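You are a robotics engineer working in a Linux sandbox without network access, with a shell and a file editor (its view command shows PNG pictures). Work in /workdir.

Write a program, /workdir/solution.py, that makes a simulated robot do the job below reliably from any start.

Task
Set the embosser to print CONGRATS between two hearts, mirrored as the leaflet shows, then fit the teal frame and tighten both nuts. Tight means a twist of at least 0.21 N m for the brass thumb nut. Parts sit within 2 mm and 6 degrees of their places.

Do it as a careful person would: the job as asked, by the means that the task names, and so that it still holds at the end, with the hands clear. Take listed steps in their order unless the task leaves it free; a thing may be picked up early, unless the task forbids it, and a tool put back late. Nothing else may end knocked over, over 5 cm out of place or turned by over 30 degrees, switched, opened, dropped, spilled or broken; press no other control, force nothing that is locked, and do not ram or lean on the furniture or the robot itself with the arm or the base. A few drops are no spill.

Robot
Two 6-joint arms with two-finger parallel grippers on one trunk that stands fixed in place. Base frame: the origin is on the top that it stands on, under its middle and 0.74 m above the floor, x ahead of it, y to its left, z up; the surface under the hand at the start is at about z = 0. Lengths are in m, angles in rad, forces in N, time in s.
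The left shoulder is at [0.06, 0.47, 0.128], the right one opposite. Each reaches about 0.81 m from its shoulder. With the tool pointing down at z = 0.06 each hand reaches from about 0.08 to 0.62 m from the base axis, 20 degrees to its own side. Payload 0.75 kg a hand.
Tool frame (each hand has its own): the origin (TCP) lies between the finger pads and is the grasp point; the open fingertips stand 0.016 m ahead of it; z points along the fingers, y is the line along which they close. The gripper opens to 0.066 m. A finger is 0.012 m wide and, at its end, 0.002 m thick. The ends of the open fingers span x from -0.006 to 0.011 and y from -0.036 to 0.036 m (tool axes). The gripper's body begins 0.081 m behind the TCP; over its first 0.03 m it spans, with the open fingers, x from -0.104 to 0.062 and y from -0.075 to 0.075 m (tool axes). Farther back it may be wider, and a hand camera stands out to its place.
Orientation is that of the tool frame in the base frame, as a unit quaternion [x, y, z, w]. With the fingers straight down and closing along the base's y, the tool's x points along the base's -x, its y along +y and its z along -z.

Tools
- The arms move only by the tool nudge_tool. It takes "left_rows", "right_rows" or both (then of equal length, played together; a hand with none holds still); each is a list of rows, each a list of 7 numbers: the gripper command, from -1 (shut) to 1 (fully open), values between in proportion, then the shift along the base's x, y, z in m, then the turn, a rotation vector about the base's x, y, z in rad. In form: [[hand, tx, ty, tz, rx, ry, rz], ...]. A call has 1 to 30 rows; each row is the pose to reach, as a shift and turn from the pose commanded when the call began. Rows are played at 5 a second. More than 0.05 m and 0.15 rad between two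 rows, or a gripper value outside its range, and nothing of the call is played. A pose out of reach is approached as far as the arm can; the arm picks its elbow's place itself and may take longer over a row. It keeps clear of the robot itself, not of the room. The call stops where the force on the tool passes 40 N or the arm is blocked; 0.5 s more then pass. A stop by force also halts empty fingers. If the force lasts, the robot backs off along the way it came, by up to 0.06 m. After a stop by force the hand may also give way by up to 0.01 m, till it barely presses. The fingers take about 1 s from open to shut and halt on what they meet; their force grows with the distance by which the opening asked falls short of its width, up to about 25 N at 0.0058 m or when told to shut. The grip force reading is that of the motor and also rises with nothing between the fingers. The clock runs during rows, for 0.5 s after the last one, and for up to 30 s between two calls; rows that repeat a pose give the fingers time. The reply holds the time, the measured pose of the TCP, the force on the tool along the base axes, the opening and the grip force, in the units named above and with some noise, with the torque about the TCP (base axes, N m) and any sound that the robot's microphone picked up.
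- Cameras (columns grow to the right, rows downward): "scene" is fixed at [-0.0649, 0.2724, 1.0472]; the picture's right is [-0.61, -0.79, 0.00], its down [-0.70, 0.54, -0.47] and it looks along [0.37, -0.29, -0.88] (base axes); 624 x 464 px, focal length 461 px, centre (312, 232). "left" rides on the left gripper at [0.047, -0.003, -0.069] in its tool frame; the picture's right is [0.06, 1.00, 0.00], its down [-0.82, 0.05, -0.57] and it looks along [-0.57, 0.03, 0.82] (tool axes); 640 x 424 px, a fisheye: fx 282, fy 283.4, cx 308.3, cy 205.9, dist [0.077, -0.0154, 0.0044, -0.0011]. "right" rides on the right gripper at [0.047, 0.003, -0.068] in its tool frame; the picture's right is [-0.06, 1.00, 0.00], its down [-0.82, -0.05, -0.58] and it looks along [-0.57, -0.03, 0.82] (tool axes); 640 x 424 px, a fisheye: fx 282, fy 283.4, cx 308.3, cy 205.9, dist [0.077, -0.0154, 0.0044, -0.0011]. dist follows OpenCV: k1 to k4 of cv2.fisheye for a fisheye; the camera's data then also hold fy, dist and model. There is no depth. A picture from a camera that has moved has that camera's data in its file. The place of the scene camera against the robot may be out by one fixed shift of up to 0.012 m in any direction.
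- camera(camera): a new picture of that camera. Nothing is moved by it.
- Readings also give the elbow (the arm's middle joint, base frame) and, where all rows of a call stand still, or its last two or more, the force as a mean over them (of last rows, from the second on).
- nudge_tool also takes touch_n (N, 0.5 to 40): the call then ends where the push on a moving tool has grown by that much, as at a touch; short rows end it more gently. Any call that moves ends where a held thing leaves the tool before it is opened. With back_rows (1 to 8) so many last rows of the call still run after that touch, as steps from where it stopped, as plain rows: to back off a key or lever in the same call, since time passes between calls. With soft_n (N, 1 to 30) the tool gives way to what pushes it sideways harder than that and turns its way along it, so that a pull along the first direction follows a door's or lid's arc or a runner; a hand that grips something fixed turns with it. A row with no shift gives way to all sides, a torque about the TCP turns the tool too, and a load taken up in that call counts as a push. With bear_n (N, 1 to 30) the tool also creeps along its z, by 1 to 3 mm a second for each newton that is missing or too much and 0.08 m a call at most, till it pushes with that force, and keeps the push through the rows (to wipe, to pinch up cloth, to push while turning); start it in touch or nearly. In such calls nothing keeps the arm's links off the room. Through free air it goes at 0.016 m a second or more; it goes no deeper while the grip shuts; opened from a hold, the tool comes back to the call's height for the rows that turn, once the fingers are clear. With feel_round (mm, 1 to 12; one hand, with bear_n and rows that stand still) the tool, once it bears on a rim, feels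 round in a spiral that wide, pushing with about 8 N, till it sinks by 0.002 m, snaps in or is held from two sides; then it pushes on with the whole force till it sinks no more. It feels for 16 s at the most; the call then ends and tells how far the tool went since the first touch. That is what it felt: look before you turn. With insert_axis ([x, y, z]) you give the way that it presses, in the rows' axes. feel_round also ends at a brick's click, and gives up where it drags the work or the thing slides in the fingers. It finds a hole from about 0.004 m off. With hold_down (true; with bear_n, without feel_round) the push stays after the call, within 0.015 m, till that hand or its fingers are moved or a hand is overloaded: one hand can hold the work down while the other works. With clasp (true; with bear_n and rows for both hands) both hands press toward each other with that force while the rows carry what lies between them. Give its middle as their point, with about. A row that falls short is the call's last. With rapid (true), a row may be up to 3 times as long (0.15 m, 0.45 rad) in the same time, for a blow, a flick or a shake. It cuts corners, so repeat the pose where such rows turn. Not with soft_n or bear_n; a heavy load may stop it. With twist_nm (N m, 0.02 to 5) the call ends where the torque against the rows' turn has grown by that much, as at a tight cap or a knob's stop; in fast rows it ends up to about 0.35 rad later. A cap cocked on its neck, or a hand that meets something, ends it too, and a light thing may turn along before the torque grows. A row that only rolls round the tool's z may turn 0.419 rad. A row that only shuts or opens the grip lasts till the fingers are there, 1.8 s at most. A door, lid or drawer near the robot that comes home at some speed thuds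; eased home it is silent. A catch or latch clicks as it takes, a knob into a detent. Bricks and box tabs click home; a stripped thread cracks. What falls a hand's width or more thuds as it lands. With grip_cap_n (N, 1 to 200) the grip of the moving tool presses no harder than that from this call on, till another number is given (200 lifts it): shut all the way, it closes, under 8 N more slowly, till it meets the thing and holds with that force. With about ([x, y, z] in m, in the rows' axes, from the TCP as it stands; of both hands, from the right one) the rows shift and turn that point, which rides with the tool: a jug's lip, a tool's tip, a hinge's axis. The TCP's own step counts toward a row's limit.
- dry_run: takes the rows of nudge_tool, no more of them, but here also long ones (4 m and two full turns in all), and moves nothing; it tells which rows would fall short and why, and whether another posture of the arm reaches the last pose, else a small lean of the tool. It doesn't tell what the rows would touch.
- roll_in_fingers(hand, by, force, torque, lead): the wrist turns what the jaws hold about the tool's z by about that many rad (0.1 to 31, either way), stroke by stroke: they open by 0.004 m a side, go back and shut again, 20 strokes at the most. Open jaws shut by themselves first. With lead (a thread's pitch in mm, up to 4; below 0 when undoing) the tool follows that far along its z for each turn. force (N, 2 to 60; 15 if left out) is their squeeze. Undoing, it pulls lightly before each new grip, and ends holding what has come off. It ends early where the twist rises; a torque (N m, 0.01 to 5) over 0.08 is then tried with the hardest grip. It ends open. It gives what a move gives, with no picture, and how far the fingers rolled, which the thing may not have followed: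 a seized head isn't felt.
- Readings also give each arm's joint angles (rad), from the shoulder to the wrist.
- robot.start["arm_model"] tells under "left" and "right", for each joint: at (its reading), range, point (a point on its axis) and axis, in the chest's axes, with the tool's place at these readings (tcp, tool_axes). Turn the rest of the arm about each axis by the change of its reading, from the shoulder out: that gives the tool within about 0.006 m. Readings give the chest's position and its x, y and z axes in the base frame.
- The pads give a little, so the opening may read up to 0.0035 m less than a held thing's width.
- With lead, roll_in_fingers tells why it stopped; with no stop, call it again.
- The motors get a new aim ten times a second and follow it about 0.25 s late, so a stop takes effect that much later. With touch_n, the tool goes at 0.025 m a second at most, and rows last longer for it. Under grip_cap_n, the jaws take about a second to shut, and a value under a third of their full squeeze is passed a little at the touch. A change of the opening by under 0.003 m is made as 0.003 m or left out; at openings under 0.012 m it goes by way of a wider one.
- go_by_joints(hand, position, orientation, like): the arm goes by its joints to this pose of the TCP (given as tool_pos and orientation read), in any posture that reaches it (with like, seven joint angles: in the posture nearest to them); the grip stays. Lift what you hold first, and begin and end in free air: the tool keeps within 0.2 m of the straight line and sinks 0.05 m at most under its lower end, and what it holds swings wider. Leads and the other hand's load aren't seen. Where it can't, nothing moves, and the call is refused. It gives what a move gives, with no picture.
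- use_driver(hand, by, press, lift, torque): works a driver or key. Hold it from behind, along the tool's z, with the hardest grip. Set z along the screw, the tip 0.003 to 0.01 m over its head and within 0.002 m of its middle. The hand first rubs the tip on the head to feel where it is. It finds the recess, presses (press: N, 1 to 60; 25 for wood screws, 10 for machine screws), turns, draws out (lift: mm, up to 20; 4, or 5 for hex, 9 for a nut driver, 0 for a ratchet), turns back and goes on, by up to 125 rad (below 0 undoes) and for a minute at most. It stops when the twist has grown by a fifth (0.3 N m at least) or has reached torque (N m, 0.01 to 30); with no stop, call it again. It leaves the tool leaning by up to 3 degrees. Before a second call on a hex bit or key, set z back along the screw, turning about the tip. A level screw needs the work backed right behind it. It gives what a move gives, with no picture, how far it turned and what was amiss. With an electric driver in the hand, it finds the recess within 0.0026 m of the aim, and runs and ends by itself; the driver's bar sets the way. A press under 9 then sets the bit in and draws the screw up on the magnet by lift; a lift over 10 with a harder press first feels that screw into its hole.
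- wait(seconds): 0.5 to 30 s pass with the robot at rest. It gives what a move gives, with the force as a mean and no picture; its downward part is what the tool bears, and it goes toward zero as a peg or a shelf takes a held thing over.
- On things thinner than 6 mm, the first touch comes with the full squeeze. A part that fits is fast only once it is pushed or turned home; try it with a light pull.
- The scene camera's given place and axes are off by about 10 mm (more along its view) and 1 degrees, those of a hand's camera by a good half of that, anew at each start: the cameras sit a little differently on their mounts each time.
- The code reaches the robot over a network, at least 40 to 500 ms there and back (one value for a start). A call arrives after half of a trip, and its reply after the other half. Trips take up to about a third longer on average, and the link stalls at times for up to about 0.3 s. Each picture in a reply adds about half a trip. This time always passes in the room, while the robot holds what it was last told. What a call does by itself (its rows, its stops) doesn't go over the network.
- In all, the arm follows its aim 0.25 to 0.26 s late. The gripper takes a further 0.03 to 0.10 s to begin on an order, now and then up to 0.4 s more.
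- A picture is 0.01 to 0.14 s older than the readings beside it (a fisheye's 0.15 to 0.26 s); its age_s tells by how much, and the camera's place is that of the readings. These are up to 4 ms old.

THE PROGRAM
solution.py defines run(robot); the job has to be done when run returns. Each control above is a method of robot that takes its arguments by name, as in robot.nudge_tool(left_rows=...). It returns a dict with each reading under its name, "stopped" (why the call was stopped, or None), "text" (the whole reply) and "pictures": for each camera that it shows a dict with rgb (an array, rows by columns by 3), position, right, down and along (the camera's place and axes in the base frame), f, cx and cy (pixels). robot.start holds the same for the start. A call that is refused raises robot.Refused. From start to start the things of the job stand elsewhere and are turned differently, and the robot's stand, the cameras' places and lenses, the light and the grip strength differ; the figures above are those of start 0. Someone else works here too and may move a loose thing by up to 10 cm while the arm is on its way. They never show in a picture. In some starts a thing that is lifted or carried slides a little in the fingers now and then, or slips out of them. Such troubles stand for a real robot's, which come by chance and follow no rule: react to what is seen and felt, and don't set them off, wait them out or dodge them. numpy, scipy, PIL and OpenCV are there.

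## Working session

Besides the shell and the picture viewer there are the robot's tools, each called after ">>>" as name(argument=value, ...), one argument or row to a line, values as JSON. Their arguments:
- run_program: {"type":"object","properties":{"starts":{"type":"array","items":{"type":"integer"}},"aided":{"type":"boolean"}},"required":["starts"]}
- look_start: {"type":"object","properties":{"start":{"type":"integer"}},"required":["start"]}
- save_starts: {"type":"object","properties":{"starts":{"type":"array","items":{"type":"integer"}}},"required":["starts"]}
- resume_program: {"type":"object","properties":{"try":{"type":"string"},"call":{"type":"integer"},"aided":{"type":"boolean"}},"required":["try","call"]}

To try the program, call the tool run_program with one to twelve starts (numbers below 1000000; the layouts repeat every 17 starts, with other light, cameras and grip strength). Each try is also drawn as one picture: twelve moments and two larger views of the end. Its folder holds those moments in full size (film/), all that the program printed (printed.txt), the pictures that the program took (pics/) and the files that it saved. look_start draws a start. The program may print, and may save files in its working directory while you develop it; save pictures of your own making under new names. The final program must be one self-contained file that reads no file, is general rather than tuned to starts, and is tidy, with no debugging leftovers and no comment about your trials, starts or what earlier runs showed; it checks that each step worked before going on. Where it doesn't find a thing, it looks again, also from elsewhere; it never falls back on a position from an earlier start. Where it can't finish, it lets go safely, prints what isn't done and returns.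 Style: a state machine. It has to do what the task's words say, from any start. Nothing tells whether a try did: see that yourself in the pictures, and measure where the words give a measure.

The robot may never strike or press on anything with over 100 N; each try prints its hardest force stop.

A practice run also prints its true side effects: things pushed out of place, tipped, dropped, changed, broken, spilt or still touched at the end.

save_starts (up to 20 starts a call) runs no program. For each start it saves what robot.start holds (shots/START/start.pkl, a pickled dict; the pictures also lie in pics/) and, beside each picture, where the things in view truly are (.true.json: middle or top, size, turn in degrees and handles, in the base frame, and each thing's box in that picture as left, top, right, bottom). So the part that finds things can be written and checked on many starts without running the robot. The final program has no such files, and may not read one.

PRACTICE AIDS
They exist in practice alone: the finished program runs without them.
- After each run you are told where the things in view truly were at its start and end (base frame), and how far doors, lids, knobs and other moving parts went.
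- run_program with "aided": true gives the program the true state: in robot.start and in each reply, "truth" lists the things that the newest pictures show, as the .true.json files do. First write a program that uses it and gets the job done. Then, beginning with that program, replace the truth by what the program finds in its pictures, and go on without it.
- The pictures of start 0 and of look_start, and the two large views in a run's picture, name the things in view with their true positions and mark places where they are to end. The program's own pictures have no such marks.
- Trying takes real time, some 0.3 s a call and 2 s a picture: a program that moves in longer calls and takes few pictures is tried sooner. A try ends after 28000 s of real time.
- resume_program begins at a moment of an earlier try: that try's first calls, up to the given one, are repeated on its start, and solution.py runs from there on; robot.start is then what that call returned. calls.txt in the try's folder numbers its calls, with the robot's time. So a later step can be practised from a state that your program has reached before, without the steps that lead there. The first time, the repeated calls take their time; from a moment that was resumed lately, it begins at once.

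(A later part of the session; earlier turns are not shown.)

```bash
cd /workdir; cat src/h_steps.py src/z_run.py; cat dev/rec.py dev/rp.py dev/ed.py
```

```text
# ---------------------------------------------------------------- the steps, and how to grip for them

HOVER = 45 * MM
TURNING_OPENING = 38 * MM
THREAD_PITCH = 1 * MM


class Step:
    """One part to be fitted.

    homes: the poses on the rail that count; mouth: how far above its home it begins to engage;
    key points: those that have to be within the slack of their places by then;
    catch: how far into the mouth it is surely engaged; rest: the height to which it then slides by itself.
    """

    def __init__(self, name, kind, homes, mouth, key_points, slack, catch=2.2 * MM, rest=0.0):
        self.name, self.kind, self.homes = name, kind, homes
        self.mouth, self.key_points, self.slack = mouth, np.array(key_points), slack
        self.catch, self.rest = catch, rest
        self.home = self.part = None
        self.done, self.may_be_home, self.tries = False, False, 0

    def is_home(self, part, raised=0.0):
        """Whether a part that rides on the rail is in its place, or at most so much above it."""
        off = inv(self.home) @ part.local
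        heights = apply(off, np.c_[self.key_points, np.zeros(len(self.key_points))])[:, 2]
        if self.kind == "nut":
            return np.linalg.norm(off[:2, 3]) < 2.5 * MM and heights.max() < 1.25 * raised + 2 * MM
        return np.linalg.norm(off[:2, 3]) < 2 * MM and heights.max() < 1.5 * MM and abs(yaw_of(off)) < 6 * DEG


def name_of(kind):
    return "heart" if kind == "♥" else kind


def list_steps():
    half_turns = [np.eye(4), flat(0, 0, math.pi)]
    steps = [Step(f"tile {index + 1} ({name_of(letter)})", letter,
                  [pocket(index) @ turn for turn in half_turns[:1 + (letter in SAME_UPSIDE_DOWN)]],
                  RAIL_TOP - POCKET_FLOOR, mm(*itertools.product((-9, 9), (-14, 14))), 0.5 * MM)
             for index, letter in enumerate(WORD)]
    steps.append(Step("the frame", "frame", [shift(z=RAIL_TOP) @ turn for turn in half_turns],
                      STUD_TOP - RAIL_TOP, mm((-143, 0), (143, 0)), 0.55 * MM))
    for side, x in (("right", STUD_X), ("left", -STUD_X)):
        steps.append(Step(f"the {side} nut", "nut",
                          [flat(x, 0, turn, RAIL_TOP + FRAME_HEIGHT) for turn in np.arange(12) * 30 * DEG],
                          STUD_TOP - RAIL_TOP - FRAME_HEIGHT, mm((0, 0)), 0.5 * MM, 3 * MM, NUT_REST))
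    return steps


class Jaws:
    """How a kind of part is gripped: its width, the openings to come with, where the pads go, and from which sides."""

    def __init__(self, width, openings, height, offset, turns):
        self.width, self.openings = width * MM, mm(*openings)
        self.height, self.offset, self.turns = height * MM, offset * MM, np.array(turns) * DEG

    def holds(self, leans):
        """The poses of the tool in the part's axes, each with its lean about the line that the fingers close on."""
        for lean, turn in itertools.product(leans, self.turns):
            yield flat(0, 0, turn, self.height + abs(lean) * 6 * MM) @ pose(rot(Y_AXIS * lean)) @ \
                shift(self.offset, 0, 12 * MM) @ DOWN, lean


TILE_JAWS = Jaws(18.5, (38, 32, 27), 15, 2.5, (0, 90, 180, 270))
JAWS = {"frame": Jaws(44, (58, 52), 6.5, 2.5, (0, 180)), "nut": Jaws(28, (46, 40, 35), 10, 0, range(0, 360, 20))}


class Grip:
    def __init__(self, arm, q, hold, opening, direct, cost):
        self.arm, self.q, self.hold, self.opening, self.direct, self.cost = arm, q, hold, opening, direct, cost


def strain(q):
    """A cost for a nearly straight elbow, and for a wrist that is rolled nearly to its stop."""
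    return 12 * max(0.85 - q[2], 0) + 3 * max(abs(q[5]) - 2.8, 0)


def crowding(arm, T):
    """A cost for a hand so near its own shoulder that the robot may not let it get there."""
    points = apply(T, hand_points(FULL_OPENING)) - arm.shoulder
    return 50 * max(0.095 - np.hypot(*points[points[:, 2] < 0.03, :2].T).min(), 0)


def best_home(scene, step, arm, hold):
    """The cost of fitting a part that is held so, and the home to take it to; None if the arm cannot.
    The camera should look along the rail: over its empty pockets, or from its end."""
    options = []
    for home in step.homes:
        q = arm.solve(scene.rail.pose() @ home @ hold)
        heading = yaw_of(home @ hold @ DOWN)
        if q is not None and (step.kind == "nut" or abs(math.sin(heading)) < 0.3):
            wanted = math.pi if step.kind == "nut" and home[0, 3] > 0 else 0
            options.append((strain(q) + abs(wrap(heading - wanted)), home))
    return min(options, key=lambda option: option[0], default=None)


def plan_grip(scene, step, T, but, leans=(0, 12, -12, 23, -23, 34, -34), shun=()):
    """The best grip on a part that stands at T. A direct one takes it home; any other takes it to a better place."""
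    jaws, best = JAWS.get(step.kind, TILE_JAWS), None
    for arm in scene.arms:
        room = Room(scene, arm, but, alone=True)
        for hold, lean in jaws.holds(np.array(leans) * DEG):
            if best and best.cost < 12 + 8 * abs(lean) and lean:
                break
            q = arm.solve(T @ hold, roll_slack=0.13)
            if q is None:
                continue
            finish = best_home(scene, step, arm, hold) if not lean else None
            cost = strain(q) + 8 * abs(lean) + (finish[0] if finish else 12)
            cost += 0.15 * abs(q[5] - arm.q[5]) + sum(
                15 for tool in shun if np.linalg.norm(gap(tool, arm.tool_at(q)) * [1, 1, 1, 0.02, 0.02, 0.02]) < 0.008)
            if best and cost > best.cost:
                continue
            way = [arm.tool_at(joints) for joints in np.linspace(q, room.lifted(q, HOVER), 4)]
            cost += crowding(arm, way[0])
            for rank, opening in enumerate(jaws.openings):
                clearance = room.clearance(way, opening)
                total = cost + 0.6 * rank + 0.5 * max(7 - clearance / MM, 0) + 4 * max(2.5 - clearance / MM, 0)
                if clearance > 0 and (best is None or total < best.cost):
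                    best = Grip(arm, q, hold, opening, finish is not None, total)
    return best


def plan_relay(scene, step, arm, part):
    """A free place on the table where the arm can set the part down, and from which a direct grip takes it home."""
    room, hold = Room(scene, arm, [part]), inv(part.local)
    opening = JAWS.get(step.kind, TILE_JAWS).openings[1]
    spots = np.array([(x, y, 0.005) for x in np.arange(0.14, 0.5, 0.015) for y in np.arange(-0.35, 0.12, 0.015)])
    spots = spots[np.linalg.norm((spots - arm.shoulder)[:, :2], axis=1) < 0.66]
    costs = np.linalg.norm(spots - part.position(), axis=1) + 10 * np.maximum(0.05 - room.distances(spots), 0)
    for other in scene.arms:
        costs += 4 * np.maximum(np.linalg.norm((spots - other.shoulder)[:, :2], axis=1) - 0.55, 0)
    found = []
    for spot in spots[np.argsort(costs)[:240:3]]:
        for turn in np.array([0, 45, -45, 90, -90, 135, -135, 180]) * DEG:
            T = flat(*spot[:2], yaw_of(part.pose()) + turn)
            q = arm.solve(T @ hold)
            if q is None or strain(q) > 2 or room.clearance([T @ hold, shift(z=HOVER) @ T @ hold], opening) < 8 * MM:
                continue
            grip = plan_grip(scene, step, T, [part], leans=(0,))
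            if grip and grip.direct:
                found.append((grip.cost + strain(q) + 0.2 * abs(turn), T))
                if found[-1][0] < 2 or len(found) > 12:
                    return min(found, key=lambda entry: entry[0])[1]
    return min(found, key=lambda entry: entry[0])[1] if found else None


def on_nut(nut, heading=0.0):
    """The pose of the tool that turns a nut: on its axis, with the fingertips just under its knurl."""
    return flat(*nut[:2, 3], heading, nut[2, 3] + 20.3 * MM) @ DOWN


def plan_strokes(scene, arm, nut):
    """The joints at which the strokes on a nut begin, and how far each may turn; None if the arm cannot.
    The camera should begin by looking along the rail."""
    room, q = Room(scene, arm, [nut]), arm.solve(on_nut(nut.pose()), roll_slack=1)
    if q is None:
        return None
    rolls = np.arange(-2.9, 2.95, 0.1)
    starts = [np.r_[q[:5], roll * arm.roll_way[5]] for roll in rolls]
    tools = [arm.tool_at(joints) for joints in starts]
    clear = [room.clearance([T, shift(z=0.02) @ T], TURNING_OPENING) > 4 * MM for T in tools]
    outward = unit(nut.position() - scene.rail.position())
    for count in (30, 20, 12, 6):
        options = [first for first in range(len(rolls) - count) if all(clear[first:first + count + 1])]
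        if options:
            return starts[max(options, key=lambda first: tools[first][:3, 0] @ outward)], count * 0.1
    return None


def run(robot):
    Job(robot).run()

# ---- development harness
import pickle, time, traceback, sys, os, io
np.set_printoptions(precision=1, suppress=True, linewidth=200)
class Recorder:
    def __init__(s, robot):
        s._r = robot; s.start = robot.start; s.Refused = robot.Refused; s.file = open("log.pkl", "wb"); s.note("start", {}, robot.start); s.t0 = time.time(); s.clock = 0; s.n = 0; s.now = robot.start.get("truth", [])
    def __getattr__(s, name):
        f = getattr(s._r, name)
        def call(**k):
            r = f(**k); s.clock = r.get("clock", s.clock); s.n += 1; s.last = r
            c = dict(r); c["pictures"] = {n: {**p, "rgb": cv2.imencode(".png", p["rgb"])[1]} for n, p in r.get("pictures", {}).items()}
            s.note(name, k, c)
            if time.time() - s.t0 > LIMIT * 60: raise TimeoutError("dev time limit")
            if r.get("truth"): s.now = r["truth"]
            return r
        return call
    def note(s, *e): pickle.dump(e, s.file); s.file.flush()
    def save(s): s.file.close()
class _P(pickle.Pickler):
    def persistent_id(s, o):
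        if isinstance(o, Recorder): return ("robot",)
        if isinstance(o, enum.Enum): return ("state", o.name)
        if isinstance(o, type) and globals().get(o.__name__) is o: return ("class", o.__name__)
        if id(o) in s.shared: return ("shared", s.shared[id(o)])
class _U(pickle.Unpickler):
    def persistent_load(s, p):
        return s.robot if p[0] == "robot" else State[p[1]] if p[0] == "state" else s.shared[p[1]] if p[0] == "shared" else globals()[p[1]]
def _shared(job): return [job.scene.glyphs, job.scene.templates, job.right.lens, job.left.lens] + [g.outline for g in job.scene.glyphs.values()]
def _dump(o, name, shared=()):
    p = _P(open(name, "wb")); p.shared = {id(x): i for i, x in enumerate(shared)}; p.dump(o)
def _load(name, robot, shared=()):
    u = _U(open(name, "rb")); u.robot = robot; u.shared = shared; return u.load()
def load_job(folder, n, robot): return _load(f"{folder}/ck/{n:04d}.pkl", robot, _load(f"{folder}/ck/shared.pkl", robot))
LOG = None
def say(*a): print(*a, file=LOG, flush=True)
def instrument(robot):
    obs = Scene.observe
    def observe(s, arm):
        v = obs(s, arm)
        _dump(JOB, f"ck/p{robot.n:04d}.pkl", _shared(JOB)) if os.environ.get("CKPICS") else None
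        say(f"   pic {robot.n}", arm.side, " ".join(f"{t.kind}:{f.count}/{len(f.error)}" + ("" if t in v.seen else "!") for t, f in v.attempts.items() if f), "parts", "".join(p.kind[0] if p not in v.seen else "[" + p.kind[0] + "]" for p in s.loose()),
            *(["held", pose_to_step(inv(JOB.grip.hold @ JOB.part.local) ) * 1e3] if JOB.holding() else []))
        return v
    Scene.observe = observe
    tj = Arm.turn_joints
    def turn_joints(s, step, joints):
        q = s.q; tj(s, step, joints)
        say(f"   turn {robot.n}", (step * 1e3)[joints], "got", (s.q - q) * 1e3, *(["at", pose_to_step(inv(JOB.place(0)) @ JOB.part.pose()) * 1e3] if JOB.holding() else []))
    Arm.turn_joints = turn_joints
    sk = Job.stroke
    def stroke(s, turn, pace, squeeze, twist):
        at = (inv(s.arm.pose()) @ s.part.pose())[:3, 3] * 1e3; r = sk(s, turn, pace, squeeze, twist)
        t = [x for x in robot.now if "nut" in x["name"] and np.linalg.norm(np.array(x["centre"][:2]) - s.part.position()[:2]) < .04] + [x for x in robot.now if "rail" in x["name"]]
        say(f"   stroke {robot.n}", turn, twist, r, at, "h %.2f" % (s.height() * 1e3), *(["yaw", (t[0]["yaw"] - t[1]["yaw"]) % 360, t[0]["centre"][2], t[1]["centre"][:2], t[1]["yaw"]] if len(t) == 2 else []))
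        return r
    Job.stroke = stroke
    for st in State:
        name = st.name.lower()
        if not hasattr(Job, name): continue
        def wrapped(s, f=getattr(Job, name), name=name):
            _dump(s, f"ck/{robot.n:04d}.pkl", _shared(s)) if not os.path.exists(f"ck/{robot.n:04d}.pkl") else None
            t = time.process_time(); say(f"{robot.n} t={robot.clock:.0f} {name}", s.step.name if s.step else "", s.arm.side)
            try: r = f(s)
            except Interrupted as e: say("   STOP", str(e)[:100]); raise
            if name == "choose" and r is State.APPROACH: say("   grip", s.grip.arm.side, s.part.position() * 1e3, "direct", s.grip.direct, "cost %.1f" % s.grip.cost, "open", s.grip.opening, "q", [round(float(x), 2) for x in s.grip.q], "cpu %.1f" % (time.process_time() - t))
            if name == "grasp": say("   opening", s.arm.opening)
            if name == "verify": say("   done", bool(s.step.part), pose_to_step(inv(s.place(0)) @ s.part.pose()) * 1e3)
            return r
        setattr(Job, name, wrapped)
def run(robot):
    global JOB, LOG
    robot = Recorder(robot); os.makedirs("ck", exist_ok=True); LOG = open("trace.txt", "w")
    try:
        if RESUME: JOB = load_job(*RESUME, robot); robot.n = RESUME[1]
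        else: JOB = Job(robot)
        _dump(_shared(JOB), "ck/shared.pkl"); instrument(robot)
        (globals().get("experiment") or Job.run)(JOB)
        print("errors", [a.error[:6] / DEG for a in JOB.scene.arms], "clock", robot.clock)
    except Exception: traceback.print_exc(file=sys.stdout)
    finally: robot.save()
RESUME = None; LIMIT = 75; cv2.setNumThreads(1)
import re
exec(open('/workdir/dev/lib.py').read()); exec(open('/workdir/dev/rec.py').read())
def read_log(run):
    f=open(f'/workdir/runs/{run}/log.pkl','rb'); out=[]
    while True:
        try: e=pickle.load(f)
        except Exception: return out
        if isinstance(e,list): return e
        out.append(e)
class Done(BaseException): pass
class Replay(Recorder):
    class Refused(Exception): pass
    def __init__(s, run, n=0, stop=10**9):
        s.log=read_log(run); s.start=s.log[0][2]; s.stop=stop; s.clock=0; s.now=[]
        m=re.findall(r'^RESUME *= *\(.*, *(\d+)\)',open(f'/workdir/runs/{run}/solution.py').read(),re.M); s.base=int(m[-1]) if m else 0; s.n=n
    def entry(s,n):
        name,k,r=s.log[n-s.base]; r=dict(r); r['pictures']={c:{**p,'rgb':cv2.imdecode(p['rgb'],1)} for c,p in r['pictures'].items()}; return name,k,r
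    def __getattr__(s,name):
        def call(**k):
            s.n+=1
            if s.n>s.stop or s.n-s.base>=len(s.log): raise Done()
            nm,_,r=s.entry(s.n); assert nm==name,(s.n,nm,name); s.clock=r.get('clock',s.clock); s.now=r.get('truth',s.now); return r
        return call
def job_at(run,n):
    """the job's state just before call n is answered (n is a picture), by feeding readings"""
    cks=sorted(int(f[:4]) for f in os.listdir(f'/workdir/runs/{run}/ck') if f[0] in '01'); k=max(c for c in cks if c<n)
    R=REP.get(run) or REP.setdefault(run,Replay(run)); R.n=k; job=load_job(f'/workdir/runs/{run}',k,R)
    for i in range(k+1,n):
        nm,kw,r=R.entry(i); R.n=i
        if nm=='camera': R.n=i-1; job.scene.observe(job.right if kw['camera']=='right' else job.left)
        else:
            for a in job.scene.arms: a.read(r) if a.side+'_rows' in kw or kw.get('hand')==a.side else None
    R.n=n-1
    return job,R,(job.right if R.entry(n)[1]['camera']=='right' else job.left)
REP={}
def show(run,n,sc=3,box=None,draw=True):
    job,R,arm=job_at(run,n); v=job.scene.observe(arm); im=big(R.entry(n)[2]['pictures'][arm.side]['rgb'],sc)
    if draw:
        for t,f in v.attempts.items(): drawfit(im,arm.lens,f,sc,{'rail':(255,128,0),'frame':(0,255,255)}.get(t.kind,(0,255,0)))
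    if box: im=im[box[1]*sc:box[3]*sc,box[0]*sc:box[2]*sc].copy()
    return label(im,f'{run} {n}'),job,v
if __name__=='__main__':
    run=sys.argv[1]; sc=int(sys.argv[2]); box=eval(sys.argv[3]); cols=int(sys.argv[4])
    sheet([show(run,abs(int(n)),sc,box,int(n)>0)[0] for n in sys.argv[5:]],cols,'/workdir/dev/a.png')
def sub(f,a,b,n=1):
    s=open(f).read(); assert s.count(a)>=1,(f,a); assert n!=1 or s.count(a)==1,(f,a,s.count(a)); open(f,'w').write(s.replace(a,b))
def between(f,a,z,b):
    s=open(f).read(); assert s.count(a)==1,(f,a,s.count(a)); i=s.index(a); j=s.index(z,i); open(f,'w').write(s[:i]+b+s[j:])
A,B,C,D,E_,F,G,H,I=['/workdir/src/'+x for x in 'a_math.py b_edges.py c_parts.py d_belief.py e_arm.py f_scene.py g_plan.py h_steps.py i_job.py'.split()]
```

```bash
cd /workdir; cat src/i_job.py
```

```text
# ---------------------------------------------------------------- the job

State = enum.Enum("State", "FIND_RAIL SURVEY CHOOSE SEARCH APPROACH GRASP RELAY CARRY SEAT RELEASE "
                           "VERIFY RUN_DOWN TIGHTEN CHECK RECOVER FINISH DONE")

OVERVIEWS = [(0.39, -0.17, 0.36), (0.33, -0.15, 0.3), (0.33, -0.3, 0.33), (0.3, -0.05, 0.33), (0.42, -0.22, 0.3)]
LOOKOUTS = {"right": [(0.3, -0.15), (0.18, -0.08), (0.07, -0.18), (0.11, -0.29), (0.22, -0.34), (0.3, -0.52),
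                      (0.38, -0.4), (0.52, -0.48), (0.55, -0.39)],
            "left": [(0.36, -0.05), (0.48, 0.1), (0.35, 0.15), (0.22, 0.1), (0.1, 0.12)]}
IN_PLACE = spread(*mm(0.6, 0.6, 0.3), 0.005, 0.005, 0.03)
SEATING_TWIST = 0.1
HARDEST_TWIST, HARD_STROKES = 0.4, 7
PROVING_TWISTS = [0.28] * 2 + [0.26] * 3 + [0.24] * 4 + [0.22] * 6      # N m; 0.21 is tight
MOST_MISHAPS, MOST_LOOKS = 25, 50


class Job:
    """The state machine: each state is a method that gives the next state."""

    def __init__(self, robot):
        self.robot, self.scene = robot, Scene(robot)
        self.right, self.left = self.scene.arms
        self.steps = list_steps()
        self.state = State.FIND_RAIL
        self.step = self.part = self.grip = self.origin = None
        self.arm = self.right
        self.parked = set()
        self.surveyed = self.row_checked = False
        self.looks = 0                      # taken in the present search
        self.shunned = []                   # poses of the tool at which a grip has failed
        self.mishaps = 0
        self.trouble = None

    def run(self):
        while self.state is not State.DONE:
            try:
                self.state = getattr(self, self.state.name.lower())()
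            except (Interrupted, self.robot.Refused) as reason:
                print(f"{self.state.name}: {reason}")
                self.state = State.DONE if self.state is State.FINISH else State.RECOVER

    def give_up(self, trouble):
        self.trouble = trouble
        return State.FINISH

    # -- moving about

    def room(self, arm=None):
        return Room(self.scene, arm or self.arm)

    def holding(self):
        return self.part is not None and self.part.carrier is self.arm

    def travel(self, arm, q):
        if q is None:
            raise Interrupted(f"the {arm.side} arm cannot reach")
        self.parked.discard(arm)
        arm.follow(self.room(arm).route(q, arm.opening))

    def rise(self, arm, height=HOVER):
        arm.follow([list(np.linspace(arm.q, self.room(arm).lifted(arm.q, height), 4)[1:])], 0.06, touching=True)

    def park(self, arm):
        if arm not in self.parked:
            self.travel(arm, arm.solve(flat(0.3, arm.shoulder[1], 0, 0.27) @ DOWN))
            self.parked.add(arm)

    def take_turn(self, arm):
        """Gives the table to one arm."""
        self.park(self.left if arm is self.right else self.right)
        self.arm = arm

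    def look_from_afar(self, arm, target, distance, yaws=(0,)):
        q = self.room(arm).vantage(np.array([*target[:2], 0]), distance, yaws)
        if q is None:
            return None
        self.travel(arm, q)
        view = self.scene.observe(arm)
        if self.scene.rail and not self.scene.leaflet:
            self.scene.find_leaflet(view)
        return view

    # -- finding things

    def find_rail(self):
        """Finds the rail, the frame and the leaflet: at first, and again if one of them has been moved."""
        scene, found = self.scene, set()
        if not self.holding():
            self.take_turn(self.right)
        for x, y, distance in OVERVIEWS:
            view = self.look_from_afar(self.arm, (x, y), distance)
            if view is None:
                continue
            if scene.frame and scene.frame.carrier or scene.frame in view.seen or scene.find_frame(view):
                found.add("frame")
            if scene.rail in view.seen or "frame" in found and scene.find_rail(view):
                found.add("rail")
            if len(found) == 2 and not scene.leaflet:
                scene.find_leaflet(view)
            if len(found) == 2 and scene.leaflet:
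                return State.CHOOSE if self.surveyed else State.SURVEY
        return self.give_up("the rail, the frame or the leaflet was not found")

    def survey(self):
        for arm in self.scene.arms:
            self.take_turn(arm)
            if arm is self.left:
                self.scene.doubt_heading(self.right)
            for target in LOOKOUTS[arm.side]:
                view = self.look_from_afar(arm, target, 0.27)
                if view:
                    self.scene.track(view, self.scene.leaflet)
                    self.scene.find_clutter(view)
        self.surveyed = True
        return State.CHOOSE

    def missing(self):
        """The kinds of the parts that are still to be fitted, and are not known to stand anywhere."""
        wanted = collections.Counter(step.kind for step in self.steps if not step.part and step.kind != "frame")
        return list(wanted - collections.Counter(part.kind for part in self.scene.loose()))

    def search(self):
        """Looks for missing parts from one more place; in time, from closer up and from other sides."""
        self.looks += 1
        if self.looks > MOST_LOOKS:
            return self.give_up("not found: " + ", ".join(map(name_of, self.missing())))
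        target = self.scene.likeliest_hiding_place()
        distance = 0.2 if self.looks < 20 else 0.16
        yaws = np.roll([0, -1.2, 1.2], self.looks // 6)
        for arm in (self.left, self.right) if target[1] > 0.03 else (self.right, self.left):
            if Room(self.scene, arm, alone=True).vantage(target * (1, 1, 0), distance, yaws) is not None:
                self.take_turn(arm)
                self.look_from_afar(arm, target, distance, yaws)
                break
        return State.CHOOSE

    # -- fetching

    def choose(self):
        scene = self.scene
        if self.holding():
            return State.CARRY if self.grip.direct else State.RELAY
        step = next((step for step in self.steps if not step.done), None)
        if step is None or step.kind == "frame" and not self.row_checked:
            return State.CHECK
        if step is not self.step:
            self.step, self.shunned = step, []
        if step.tries > 12:
            return self.give_up(f"{step.name} could not be fitted")
        if step.part:
            self.part = step.part
            return State.RUN_DOWN
        if self.missing():
            return State.SEARCH
        self.looks = 0
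        parts = [scene.frame] if step.kind == "frame" else [part for part in scene.loose() if part.kind == step.kind]
        for part, home in itertools.product(parts, step.homes if step.may_be_home else ()):
            miss = np.abs(gap(scene.rail.pose() @ home, part.pose()))
            if np.all(miss < [3 * MM, 3 * MM, step.rest + 3 * MM, 0.1, 0.1, 0.27]):
                self.part, step.home, step.may_be_home = part, home, False
                part.put(self.place(step.rest / 2), IN_PLACE + spread(0, 0, step.rest / 2, 0, 0, 0), scene.rail)
                return State.VERIFY
        home = apply(scene.rail.pose(), step.homes[0][:3, 3])
        plans = [(plan_grip(scene, step, part.pose(), [part], shun=self.shunned), part) for part in parts]
        plans = [(grip.cost + 3 * np.linalg.norm(part.position() - home), grip, part) for grip, part in plans if grip]
        if not plans:
            return self.give_up(f"the part for {step.name} cannot be gripped where it is")
        _, self.grip, self.part = min(plans, key=lambda plan: plan[0])
        return State.APPROACH

    def approach(self):
        """Hovers over the part, and makes sure that it is still there."""
        grip, part = self.grip, self.part
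        self.take_turn(grip.arm)
        self.step.tries += 0.5
        self.shunned.append(grip.arm.tool_at(grip.q))
        expected = part.position()
        grip.arm.set_opening(grip.opening)
        self.travel(grip.arm, self.room().lifted(grip.q, HOVER))
        view = self.scene.observe(grip.arm)
        if part not in view.seen:
            if part is self.scene.frame:
                return State.FIND_RAIL
            if part in self.scene.parts:
                self.scene.forget(part)
            return State.CHOOSE
        q = grip.arm.solve(part.pose() @ grip.hold, grip.q, roll_slack=0.13)
        if part.kind != self.step.kind or np.linalg.norm(part.position() - expected) > 0.015 or q is None or \
                np.abs(q - grip.q).max() > 0.15 or \
                Room(self.scene, grip.arm, [part]).clearance([grip.arm.tool_at(q)], grip.opening) < 0:
            self.shunned.pop()
            return State.CHOOSE
        grip.q = q
        return State.GRASP

    def grasp(self):
        arm, part, step = self.arm, self.part, self.step
        step.tries += 0.5
        goal = arm.tool_at(self.grip.q)
        arm.follow([list(np.linspace(arm.q, self.room().lifted(self.grip.q, 0.02), 3)[1:]), [self.grip.q]], 0.05)
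        if np.linalg.norm(gap(arm.pose(), goal)[:3]) > 1.2 * MM:
            arm.settle(goal, 1.2 * MM)
        arm.set_opening(0)
        if abs(arm.opening - JAWS.get(step.kind, TILE_JAWS).width + 1.5 * MM) > 3.5 * MM:
            raise Interrupted(f"the fingers did not close on the part for {step.name}")
        self.shunned.pop()
        self.origin, step.may_be_home = part.pose(), True
        # the pads centre the part between them and square it up
        local = inv(arm.pose()) @ part.pose()
        square = inv(self.grip.hold)
        pitch = rotvec(local[:3, :3] @ square[:3, :3].T)[1]
        local = pose(rot(Y_AXIS * pitch) @ square[:3, :3], local[:3, 3] * (1, 0, 1))
        sides = adjoint(inv(pose(local[:3, :3])))
        part.put(arm.pose() @ local, sides @ spread(*mm(1, 0.4, 1), 0.008, 0.015, 0.008) @ sides.T, arm)
        self.rise(arm)
        return State.CHOOSE

    def relay(self):
        """Sets the part down where it can be gripped in the way that fitting it needs."""
        arm, part = self.arm, self.part
        spot = plan_relay(self.scene, self.step, arm, part)
        if spot is None:
            return self.give_up(f"there is no free place to set down the part for {self.step.name}")
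        self.bring_over(spot, 2 * HOVER)
        self.scene.observe(arm)
        if self.room().distances(apply(spot, [5 * MM * UP]))[0] < 0.025:
            self.step.tries += 0.5
            return State.RELAY
        self.set_down(spot)
        return State.CHOOSE

    def bring_over(self, spot, height=HOVER):
        q = self.arm.solve(spot @ inv(self.part.local), roll_slack=0.2)
        self.travel(self.arm, q if q is None else self.room().lifted(q, height))

    def set_down(self, spot):
        arm, part = self.arm, self.part
        arm.glide(shift(z=5 * MM) @ spot @ inv(part.local))
        if part.position()[2] > spot[2, 3] + 12 * MM:
            raise Interrupted("something is in the way")
        arm.glide(shift(z=-1 * MM) @ spot @ inv(part.local), 0.02, touching=True)
        T = part.pose()
        arm.set_opening(JAWS.get(self.step.kind, TILE_JAWS).openings[1])
        part.put(flat(*T[:2, 3], yaw_of(T)), on_table(2 * MM, 0.05))
        self.rise(arm)

    # -- fitting

    def place(self, height):
        """The pose of the part at some height over its home."""
        return self.scene.rail.pose() @ shift(z=height) @ self.step.home

    def height(self):
        """How high the part's highest key point is over its home."""
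        points = np.c_[self.step.key_points, np.zeros(len(self.step.key_points))]
        return apply(inv(self.place(0)) @ self.part.pose(), points)[:, 2].max()

    def carry(self):
        arm, part, step, scene = self.arm, self.part, self.step, self.scene
        finish = best_home(scene, step, arm, inv(part.local))
        if finish is None:
            self.grip.direct = False
            return State.RELAY
        step.home = finish[1]
        q = arm.solve(self.place(step.mouth) @ inv(part.local))
        self.travel(arm, q if q is None else self.room().lifted(q, 0.03))
        step.tries += 0.5
        return State.SEAT if self.sees_rail() else State.FIND_RAIL

    def sees_rail(self):
        return any(self.scene.rail in (thing, thing.carrier) for thing in self.scene.observe(self.arm).seen)

    def line_up(self, offset):
        """Trims the wrist until the shoulder alone would take the part into the mouth."""
        arm, step = self.arm, self.step
        for slack in np.linspace(1, 1.5, 12) * step.slack:
            goal = self.place(step.mouth) @ shift(*offset)
            if step.kind == "nut":
                goal[:3, :3] = self.part.pose()[:3, :3]
            turns, (x, y, _, yaw) = arm.fine_step(self.part.pose(), goal)
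            points = step.key_points @ goal[:2, :2].T
            misses = ((x, y) + yaw * points[:, ::-1] * (-1, 1)) @ goal[:2, :2]
            if np.abs(misses).max() < slack:
                return True
            if np.abs(turns[arm.WRIST]).max() > 0.03:
                return False
            arm.turn_joints(turns, arm.WRIST)
        return False

    def sink_to(self, height):
        """Moves the part up or down by the shoulder alone, which keeps it in line."""
        arm = self.arm
        lever = (adjoint(shift(*-self.part.position())) @ arm.chain(arm.q)[1])[2, 1]
        arm.turn_joints(np.eye(6)[1] * (height - self.height()) / lever, arm.SHOULDER)

    def seat(self):
        arm, part, step, scene = self.arm, self.part, self.step, self.scene
        for attempt in range(10):
            arm.glide(self.place(step.mouth + 4 * MM) @ inv(part.local), 0.04)
            if not self.sees_rail():
                return State.FIND_RAIL
            offset = 0.25 * MM * max(attempt - 1, 0) ** 0.7 * np.array([math.cos(2.4 * attempt), math.sin(2.4 * attempt)])
            if self.height() < step.mouth + 1 * MM or not self.line_up(offset):
                continue
            for beyond in (1.3 * MM, 2.8 * MM):
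                self.sink_to(step.mouth - step.catch - beyond)
                if step.kind in ("frame", "nut"):
                    scene.observe(arm)
                if self.height() < step.mouth - step.catch:
                    return State.RELEASE
            scene.rail.doubt(on_table(0.5 * MM, 0.004))
            self.sink_to(step.mouth + 4 * MM)
        self.grip.direct = False
        self.rise(arm)
        return State.RELAY

    def release(self):
        """Lowers the engaged part all the way, and lets go."""
        arm, part, step, scene = self.arm, self.part, self.step, self.scene
        if self.height() > step.rest + 8 * MM:
            arm.glide(self.place(step.rest + 1 * MM) @ inv(part.local), 0.015, touching=True)
        self.sink_to(step.rest)
        arm.set_opening(JAWS.get(step.kind, TILE_JAWS).openings[1])
        scene.rail.doubt(on_table(0.5 * MM, 0.004))
        part.put(self.place(step.rest), IN_PLACE, scene.rail)
        self.rise(arm)
        return State.VERIFY

    def sight(self, part):
        """Whether a part on the rail shows: from here, or else from two other places."""
        for yaws in (None, (0, 0.6, -0.6), (1.2, -1.2, 0.6)):
            view = self.look_from_afar(self.arm, part.position(), 0.15, yaws) if yaws else self.scene.observe(self.arm)
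            if view and part is not self.scene.frame and not (part in view.seen and view.attempts[part].share > 0.8):
                self.scene.track(view, part, 0.0, [(np.eye(4), anyhow(2 * MM, 0.08))])
            if view and part in view.seen:
                return True
        return False

    def verify(self):
        """Looks whether the part is home (a nut: on its stud), and if so counts it as fitted."""
        part, step, scene = self.part, self.step, self.scene
        if not self.sight(part) or not step.is_home(part, step.rest):
            self.take_back(step, part)
            return State.CHOOSE
        step.part, step.done = part, step.kind != "nut"
        if part is scene.frame:
            scene.pin_frame(step.home)
        return State.CHOOSE

    def take_back(self, step, part):
        """The step's part is not in its place."""
        self.scene.forget(part)
        step.part, step.done = None, False

    # -- tightening

    def see_nut(self):
        """Measures the nut on its stud, and the rail, which a stroke may have nudged."""
        self.scene.rail.doubt(on_table(0.5 * MM, 0.003))
        self.part.doubt(spread(0, 0, 0.7 * MM, 0, 0, 0))
        return self.part in self.scene.observe(self.arm).seen

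    def centre_on_nut(self, offset=0.0):
        """Brings the fingers round the nut; tells whether they are well placed."""
        arm = self.arm
        for attempt in range(5):
            goal = on_nut(self.part.pose(), yaw_of(arm.pose() @ DOWN)) @ shift(-offset)
            miss = np.max(np.abs(gap(arm.pose(), goal))[:5] / [1.2 * MM, 1.2 * MM, 1.3 * MM, 0.035, 0.035])
            if miss < 1 + 0.15 * attempt or attempt == 4:
                return miss < 2
            arm.glide(goal)

    def stroke(self, turn, pace, squeeze, twist):
        """Grips the nut, turns it, lets go and turns back; tells whether the nut resisted with that twist."""
        arm, start = self.arm, self.arm.q
        resisted = arm.screw(turn, pace, THREAD_PITCH, squeeze, twist)
        if abs(arm.opening - JAWS["nut"].width) > 6 * MM:
            raise Interrupted("the nut is not between the fingers")
        arm.set_opening(TURNING_OPENING)
        arm.roll((start - arm.q) @ arm.roll_way)
        self.see_nut()
        return resisted

    def run_down(self):
        """Spins the nut down its stud, stroke by stroke, until it meets the frame."""
        part, step = self.part, self.step
        step.tries += 2
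        arms = sorted(self.scene.arms, key=lambda arm: arm is not self.arm)
        arm, plan = next(((arm, plan) for arm in arms if (plan := plan_strokes(self.scene, arm, part))), (None, None))
        if plan is None:
            return self.give_up(f"there is no room to turn {step.name}")
        start, span = plan
        self.take_turn(arm)
        arm.set_opening(TURNING_OPENING)
        self.travel(arm, self.room().lifted(start, 0.025))
        if not self.see_nut():
            if not self.sight(part):
                self.take_back(step, part)
            return State.CHOOSE
        resisted = False
        for _ in range(math.ceil(1.7 * step.rest / THREAD_PITCH * 2 * math.pi / span)):
            self.centre_on_nut()
            if self.height() > 1.2 * THREAD_PITCH and not resisted:
                resisted = self.stroke(span, 0.4, 10, SEATING_TWIST)
            elif resisted := self.stroke(min(span, 2.2), 0.1, FULL_SQUEEZE, SEATING_TWIST):
                return State.TIGHTEN
        self.rise(arm)
        return State.CHOOSE

    def tighten(self):
        """Twists as hard as the pads hold, in short strokes, until the wrist has felt well over the twist asked for."""
        for count, twist in enumerate([HARDEST_TWIST] * HARD_STROKES + PROVING_TWISTS):
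            centred = self.centre_on_nut(2 * MM)
            resisted = self.stroke(0.6, 0.03, FULL_SQUEEZE, twist)
            if resisted and centred and count >= HARD_STROKES and self.height() < 2 * MM:
                print(f"{self.step.name} holds a twist of {twist} N m")
                self.step.done = True
                break
        self.step.tries += 2
        self.rise(self.arm)
        return State.CHOOSE

    def check(self):
        """Looks along the rail, before the frame covers the tiles and at the end."""
        scene, placed, seen = self.scene, [step for step in self.steps if step.done], set()
        self.take_turn(self.right)
        for x in (0.06, -0.06):
            view = self.look_from_afar(self.arm, apply(scene.rail.pose(), x * X_AXIS), 0.16)
            if view and scene.rail not in view.seen:
                self.mishaps += 1
                return State.FIND_RAIL if self.mishaps < MOST_MISHAPS else self.give_up("the rail does not show")
            seen |= view.seen if view else set()
        amiss = [step for step in placed if not ((step.part in seen or self.sight(step.part)) and step.is_home(step.part))]
        if len(placed) == len(self.steps):
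            for step in amiss:
                print(f"{step.name} was not seen in its place at the end")
            return State.FINISH
        for step in amiss:
            self.take_back(step, step.part)
        self.row_checked = not amiss
        return State.CHOOSE

    # -- when things go wrong

    def recover(self):
        """After a stop: notes whether the part is still in the fingers, gets the hand into free air, and looks."""
        arm, part = self.arm, self.part
        self.mishaps += 1
        if self.mishaps > MOST_MISHAPS:
            return self.give_up("too many moves were stopped")
        if self.holding():
            arm.set_opening(0)
            if arm.opening < JAWS.get(part.kind, TILE_JAWS).width - 6 * MM:
                self.scene.forget(part)
        if not self.holding():
            arm.set_opening(max(arm.opening, self.grip.opening if self.grip else FULL_OPENING))
        if arm.pose()[2, 3] < 0.09:
            self.rise(arm)
        if not self.surveyed:
            return State.FIND_RAIL
        if self.step:
            self.step.tries += 0.5
        self.scene.observe(arm)
        return State.CHOOSE

    def finish(self):
        """Says what is not done, puts back what a hand still holds, and takes the hands away."""
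        for step in self.steps:
            if not step.done:
                print(f"not done: {step.name}")
        print(self.trouble or "the job is done")
        if self.holding():
            self.bring_over(self.origin)
            self.set_down(self.origin)
        for arm in self.scene.arms:
            self.park(arm)
        return State.DONE
```

```bash
cd /workdir; cat dev/lib.py; cat dev/strokes.py; ls runs | tail -15; grep -n "stroke\|STOP" runs/023_start3/trace.txt 2>/dev/null | head -5; ls runs/023*3 | head
```

```text
import glob,os,json,pickle,sys
exec(''.join(open(f).read() for f in sorted(glob.glob('/workdir/src/*.py'))))
np.set_printoptions(precision=3,suppress=True,linewidth=190)
_L={}
def lens_of(p):
    k=(p['f'],p['cx'],p['cy'])
    if k not in _L: _L[k]=Lens(p)
    return _L[k]
def camT(p): return pose(orthonormal([p['right'],p['down'],p['along']]),p['position'])
def toolT(r,h): return pose(Rotation.from_quat(r[h+'_orientation']).as_matrix(),r[h+'_tool_pos'])
def loadpic(f):
    d=json.load(open(f[:-4]+'.json')); d['rgb']=cv2.imread(f)[:,:,::-1].copy(); return d
def big(rgb,sc): return cv2.resize(np.ascontiguousarray(rgb[:,:,::-1]),None,fx=sc,fy=sc,interpolation=cv2.INTER_CUBIC)
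def dots(im,uv,col,sc,r=1):
    for u in np.atleast_2d(uv):
        if np.all(np.abs(u)<5000): cv2.circle(im,tuple(np.round(((u+.5)*sc-.5)*16).astype(int).tolist()),r*16,col,-1,cv2.LINE_AA,4)
def drawfit(im,lens,fit,sc,col=(0,255,0)):
    if fit is None: return
    uv=lens.project(apply(fit.T,fit.rows[:,:3])); dots(im,uv[fit.error<1],col,sc,2); dots(im,uv[fit.error>=1],col,sc,3); dots(im,uv[fit.error>=1],(0,0,255),sc,2)
def sheet(ims,cols,name):
    ims=list(ims); H=max(i.shape[0] for i in ims); W=max(i.shape[1] for i in ims)
    ims=[np.pad(i,((0,H-i.shape[0]),(0,W-i.shape[1]),(0,0))) for i in ims]
    while len(ims)%cols: ims.append(np.zeros_like(ims[0]))
    cv2.imwrite(name,np.vstack([np.hstack(ims[k:k+cols]) for k in range(0,len(ims),cols)]))
def label(im,t,y=15,col=(0,255,255)): cv2.putText(im,str(t),(4,y),0,.5,col,1,cv2.LINE_AA); return im
def nominal_mount(h):
    return pose(Rotation.from_euler('xyz',[-35.08,0,86.55 if h=='left' else 93.45],True).as_matrix(),[.0471,-.0026 if h=='left' else .0026,-.0684])
import sys,re,ast,math
for run in sys.argv[1:]:
    out=[];prev=None
    for l in open(f'/workdir/runs/{run}/trace.txt'):
        if re.match(r'\d+ t=\d+ (run_down|tighten)',l): out.append('\n  '+' '.join(l.split()[:1]+l.split()[2:])+':')
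        if 'STOP' in l and out: out.append('STOP')
        m=re.match(r'\s+stroke (\d+) (\S+) (\S+) (\w+) \[(.*?)\] h (\S+) yaw (\S+) (\S+) (\[.*?\]) (\S+)',l)
        if m:
            at=[float(x) for x in m[5].split()]; p=ast.literal_eval(m[9]); y=float(m[10]); yaw=float(m[7])
            d=f"<{math.dist(p,prev[0])*1e3:.0f}mm,{y-prev[1]:.0f}°>" if prev and (math.dist(p,prev[0])>.0021 or abs(y-prev[1])>1) else ''
            out.append(f"{'' if not prev else (prev[2]-yaw+20)%360-20:.0f}{'*' if m[4]=='True' else ''}{d}" if prev else '.'); prev=(p,y,yaw)
    print(run,*out)
021_start3
021_start4
022_start0
023_start1
023_start10
023_start11
023_start12
023_start2
023_start3
023_start4
023_start5
023_start6
023_start7
023_start8
023_start9
369:   stroke 420 3.0 0.1 False [-0.3  0.2 19.5] h 6.10 yaw 146.0 0.045 [0.4, -0.125] -90.0
371:   stroke 425 3.0 0.1 False [-0.4 -0.7 21.1] h 5.44 yaw 335.0 0.044 [0.401, -0.125] -90.0
373:   stroke 430 3.0 0.1 False [-1.   1.1 20.6] h 4.95 yaw 173.0 0.044 [0.401, -0.125] -90.0
375:   stroke 435 3.0 0.1 False [ 0.5 -0.3 21.2] h 4.45 yaw 1.0 0.043 [0.401, -0.125] -90.0
377:   stroke 440 3.0 0.1 False [ 0.2  1.5 20. ] h 4.07 yaw 195.0 0.043 [0.401, -0.125] -90.0
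calls.txt
ck
film
film.png
log.pkl
pics
printed.txt
solution.py
trace.txt
```

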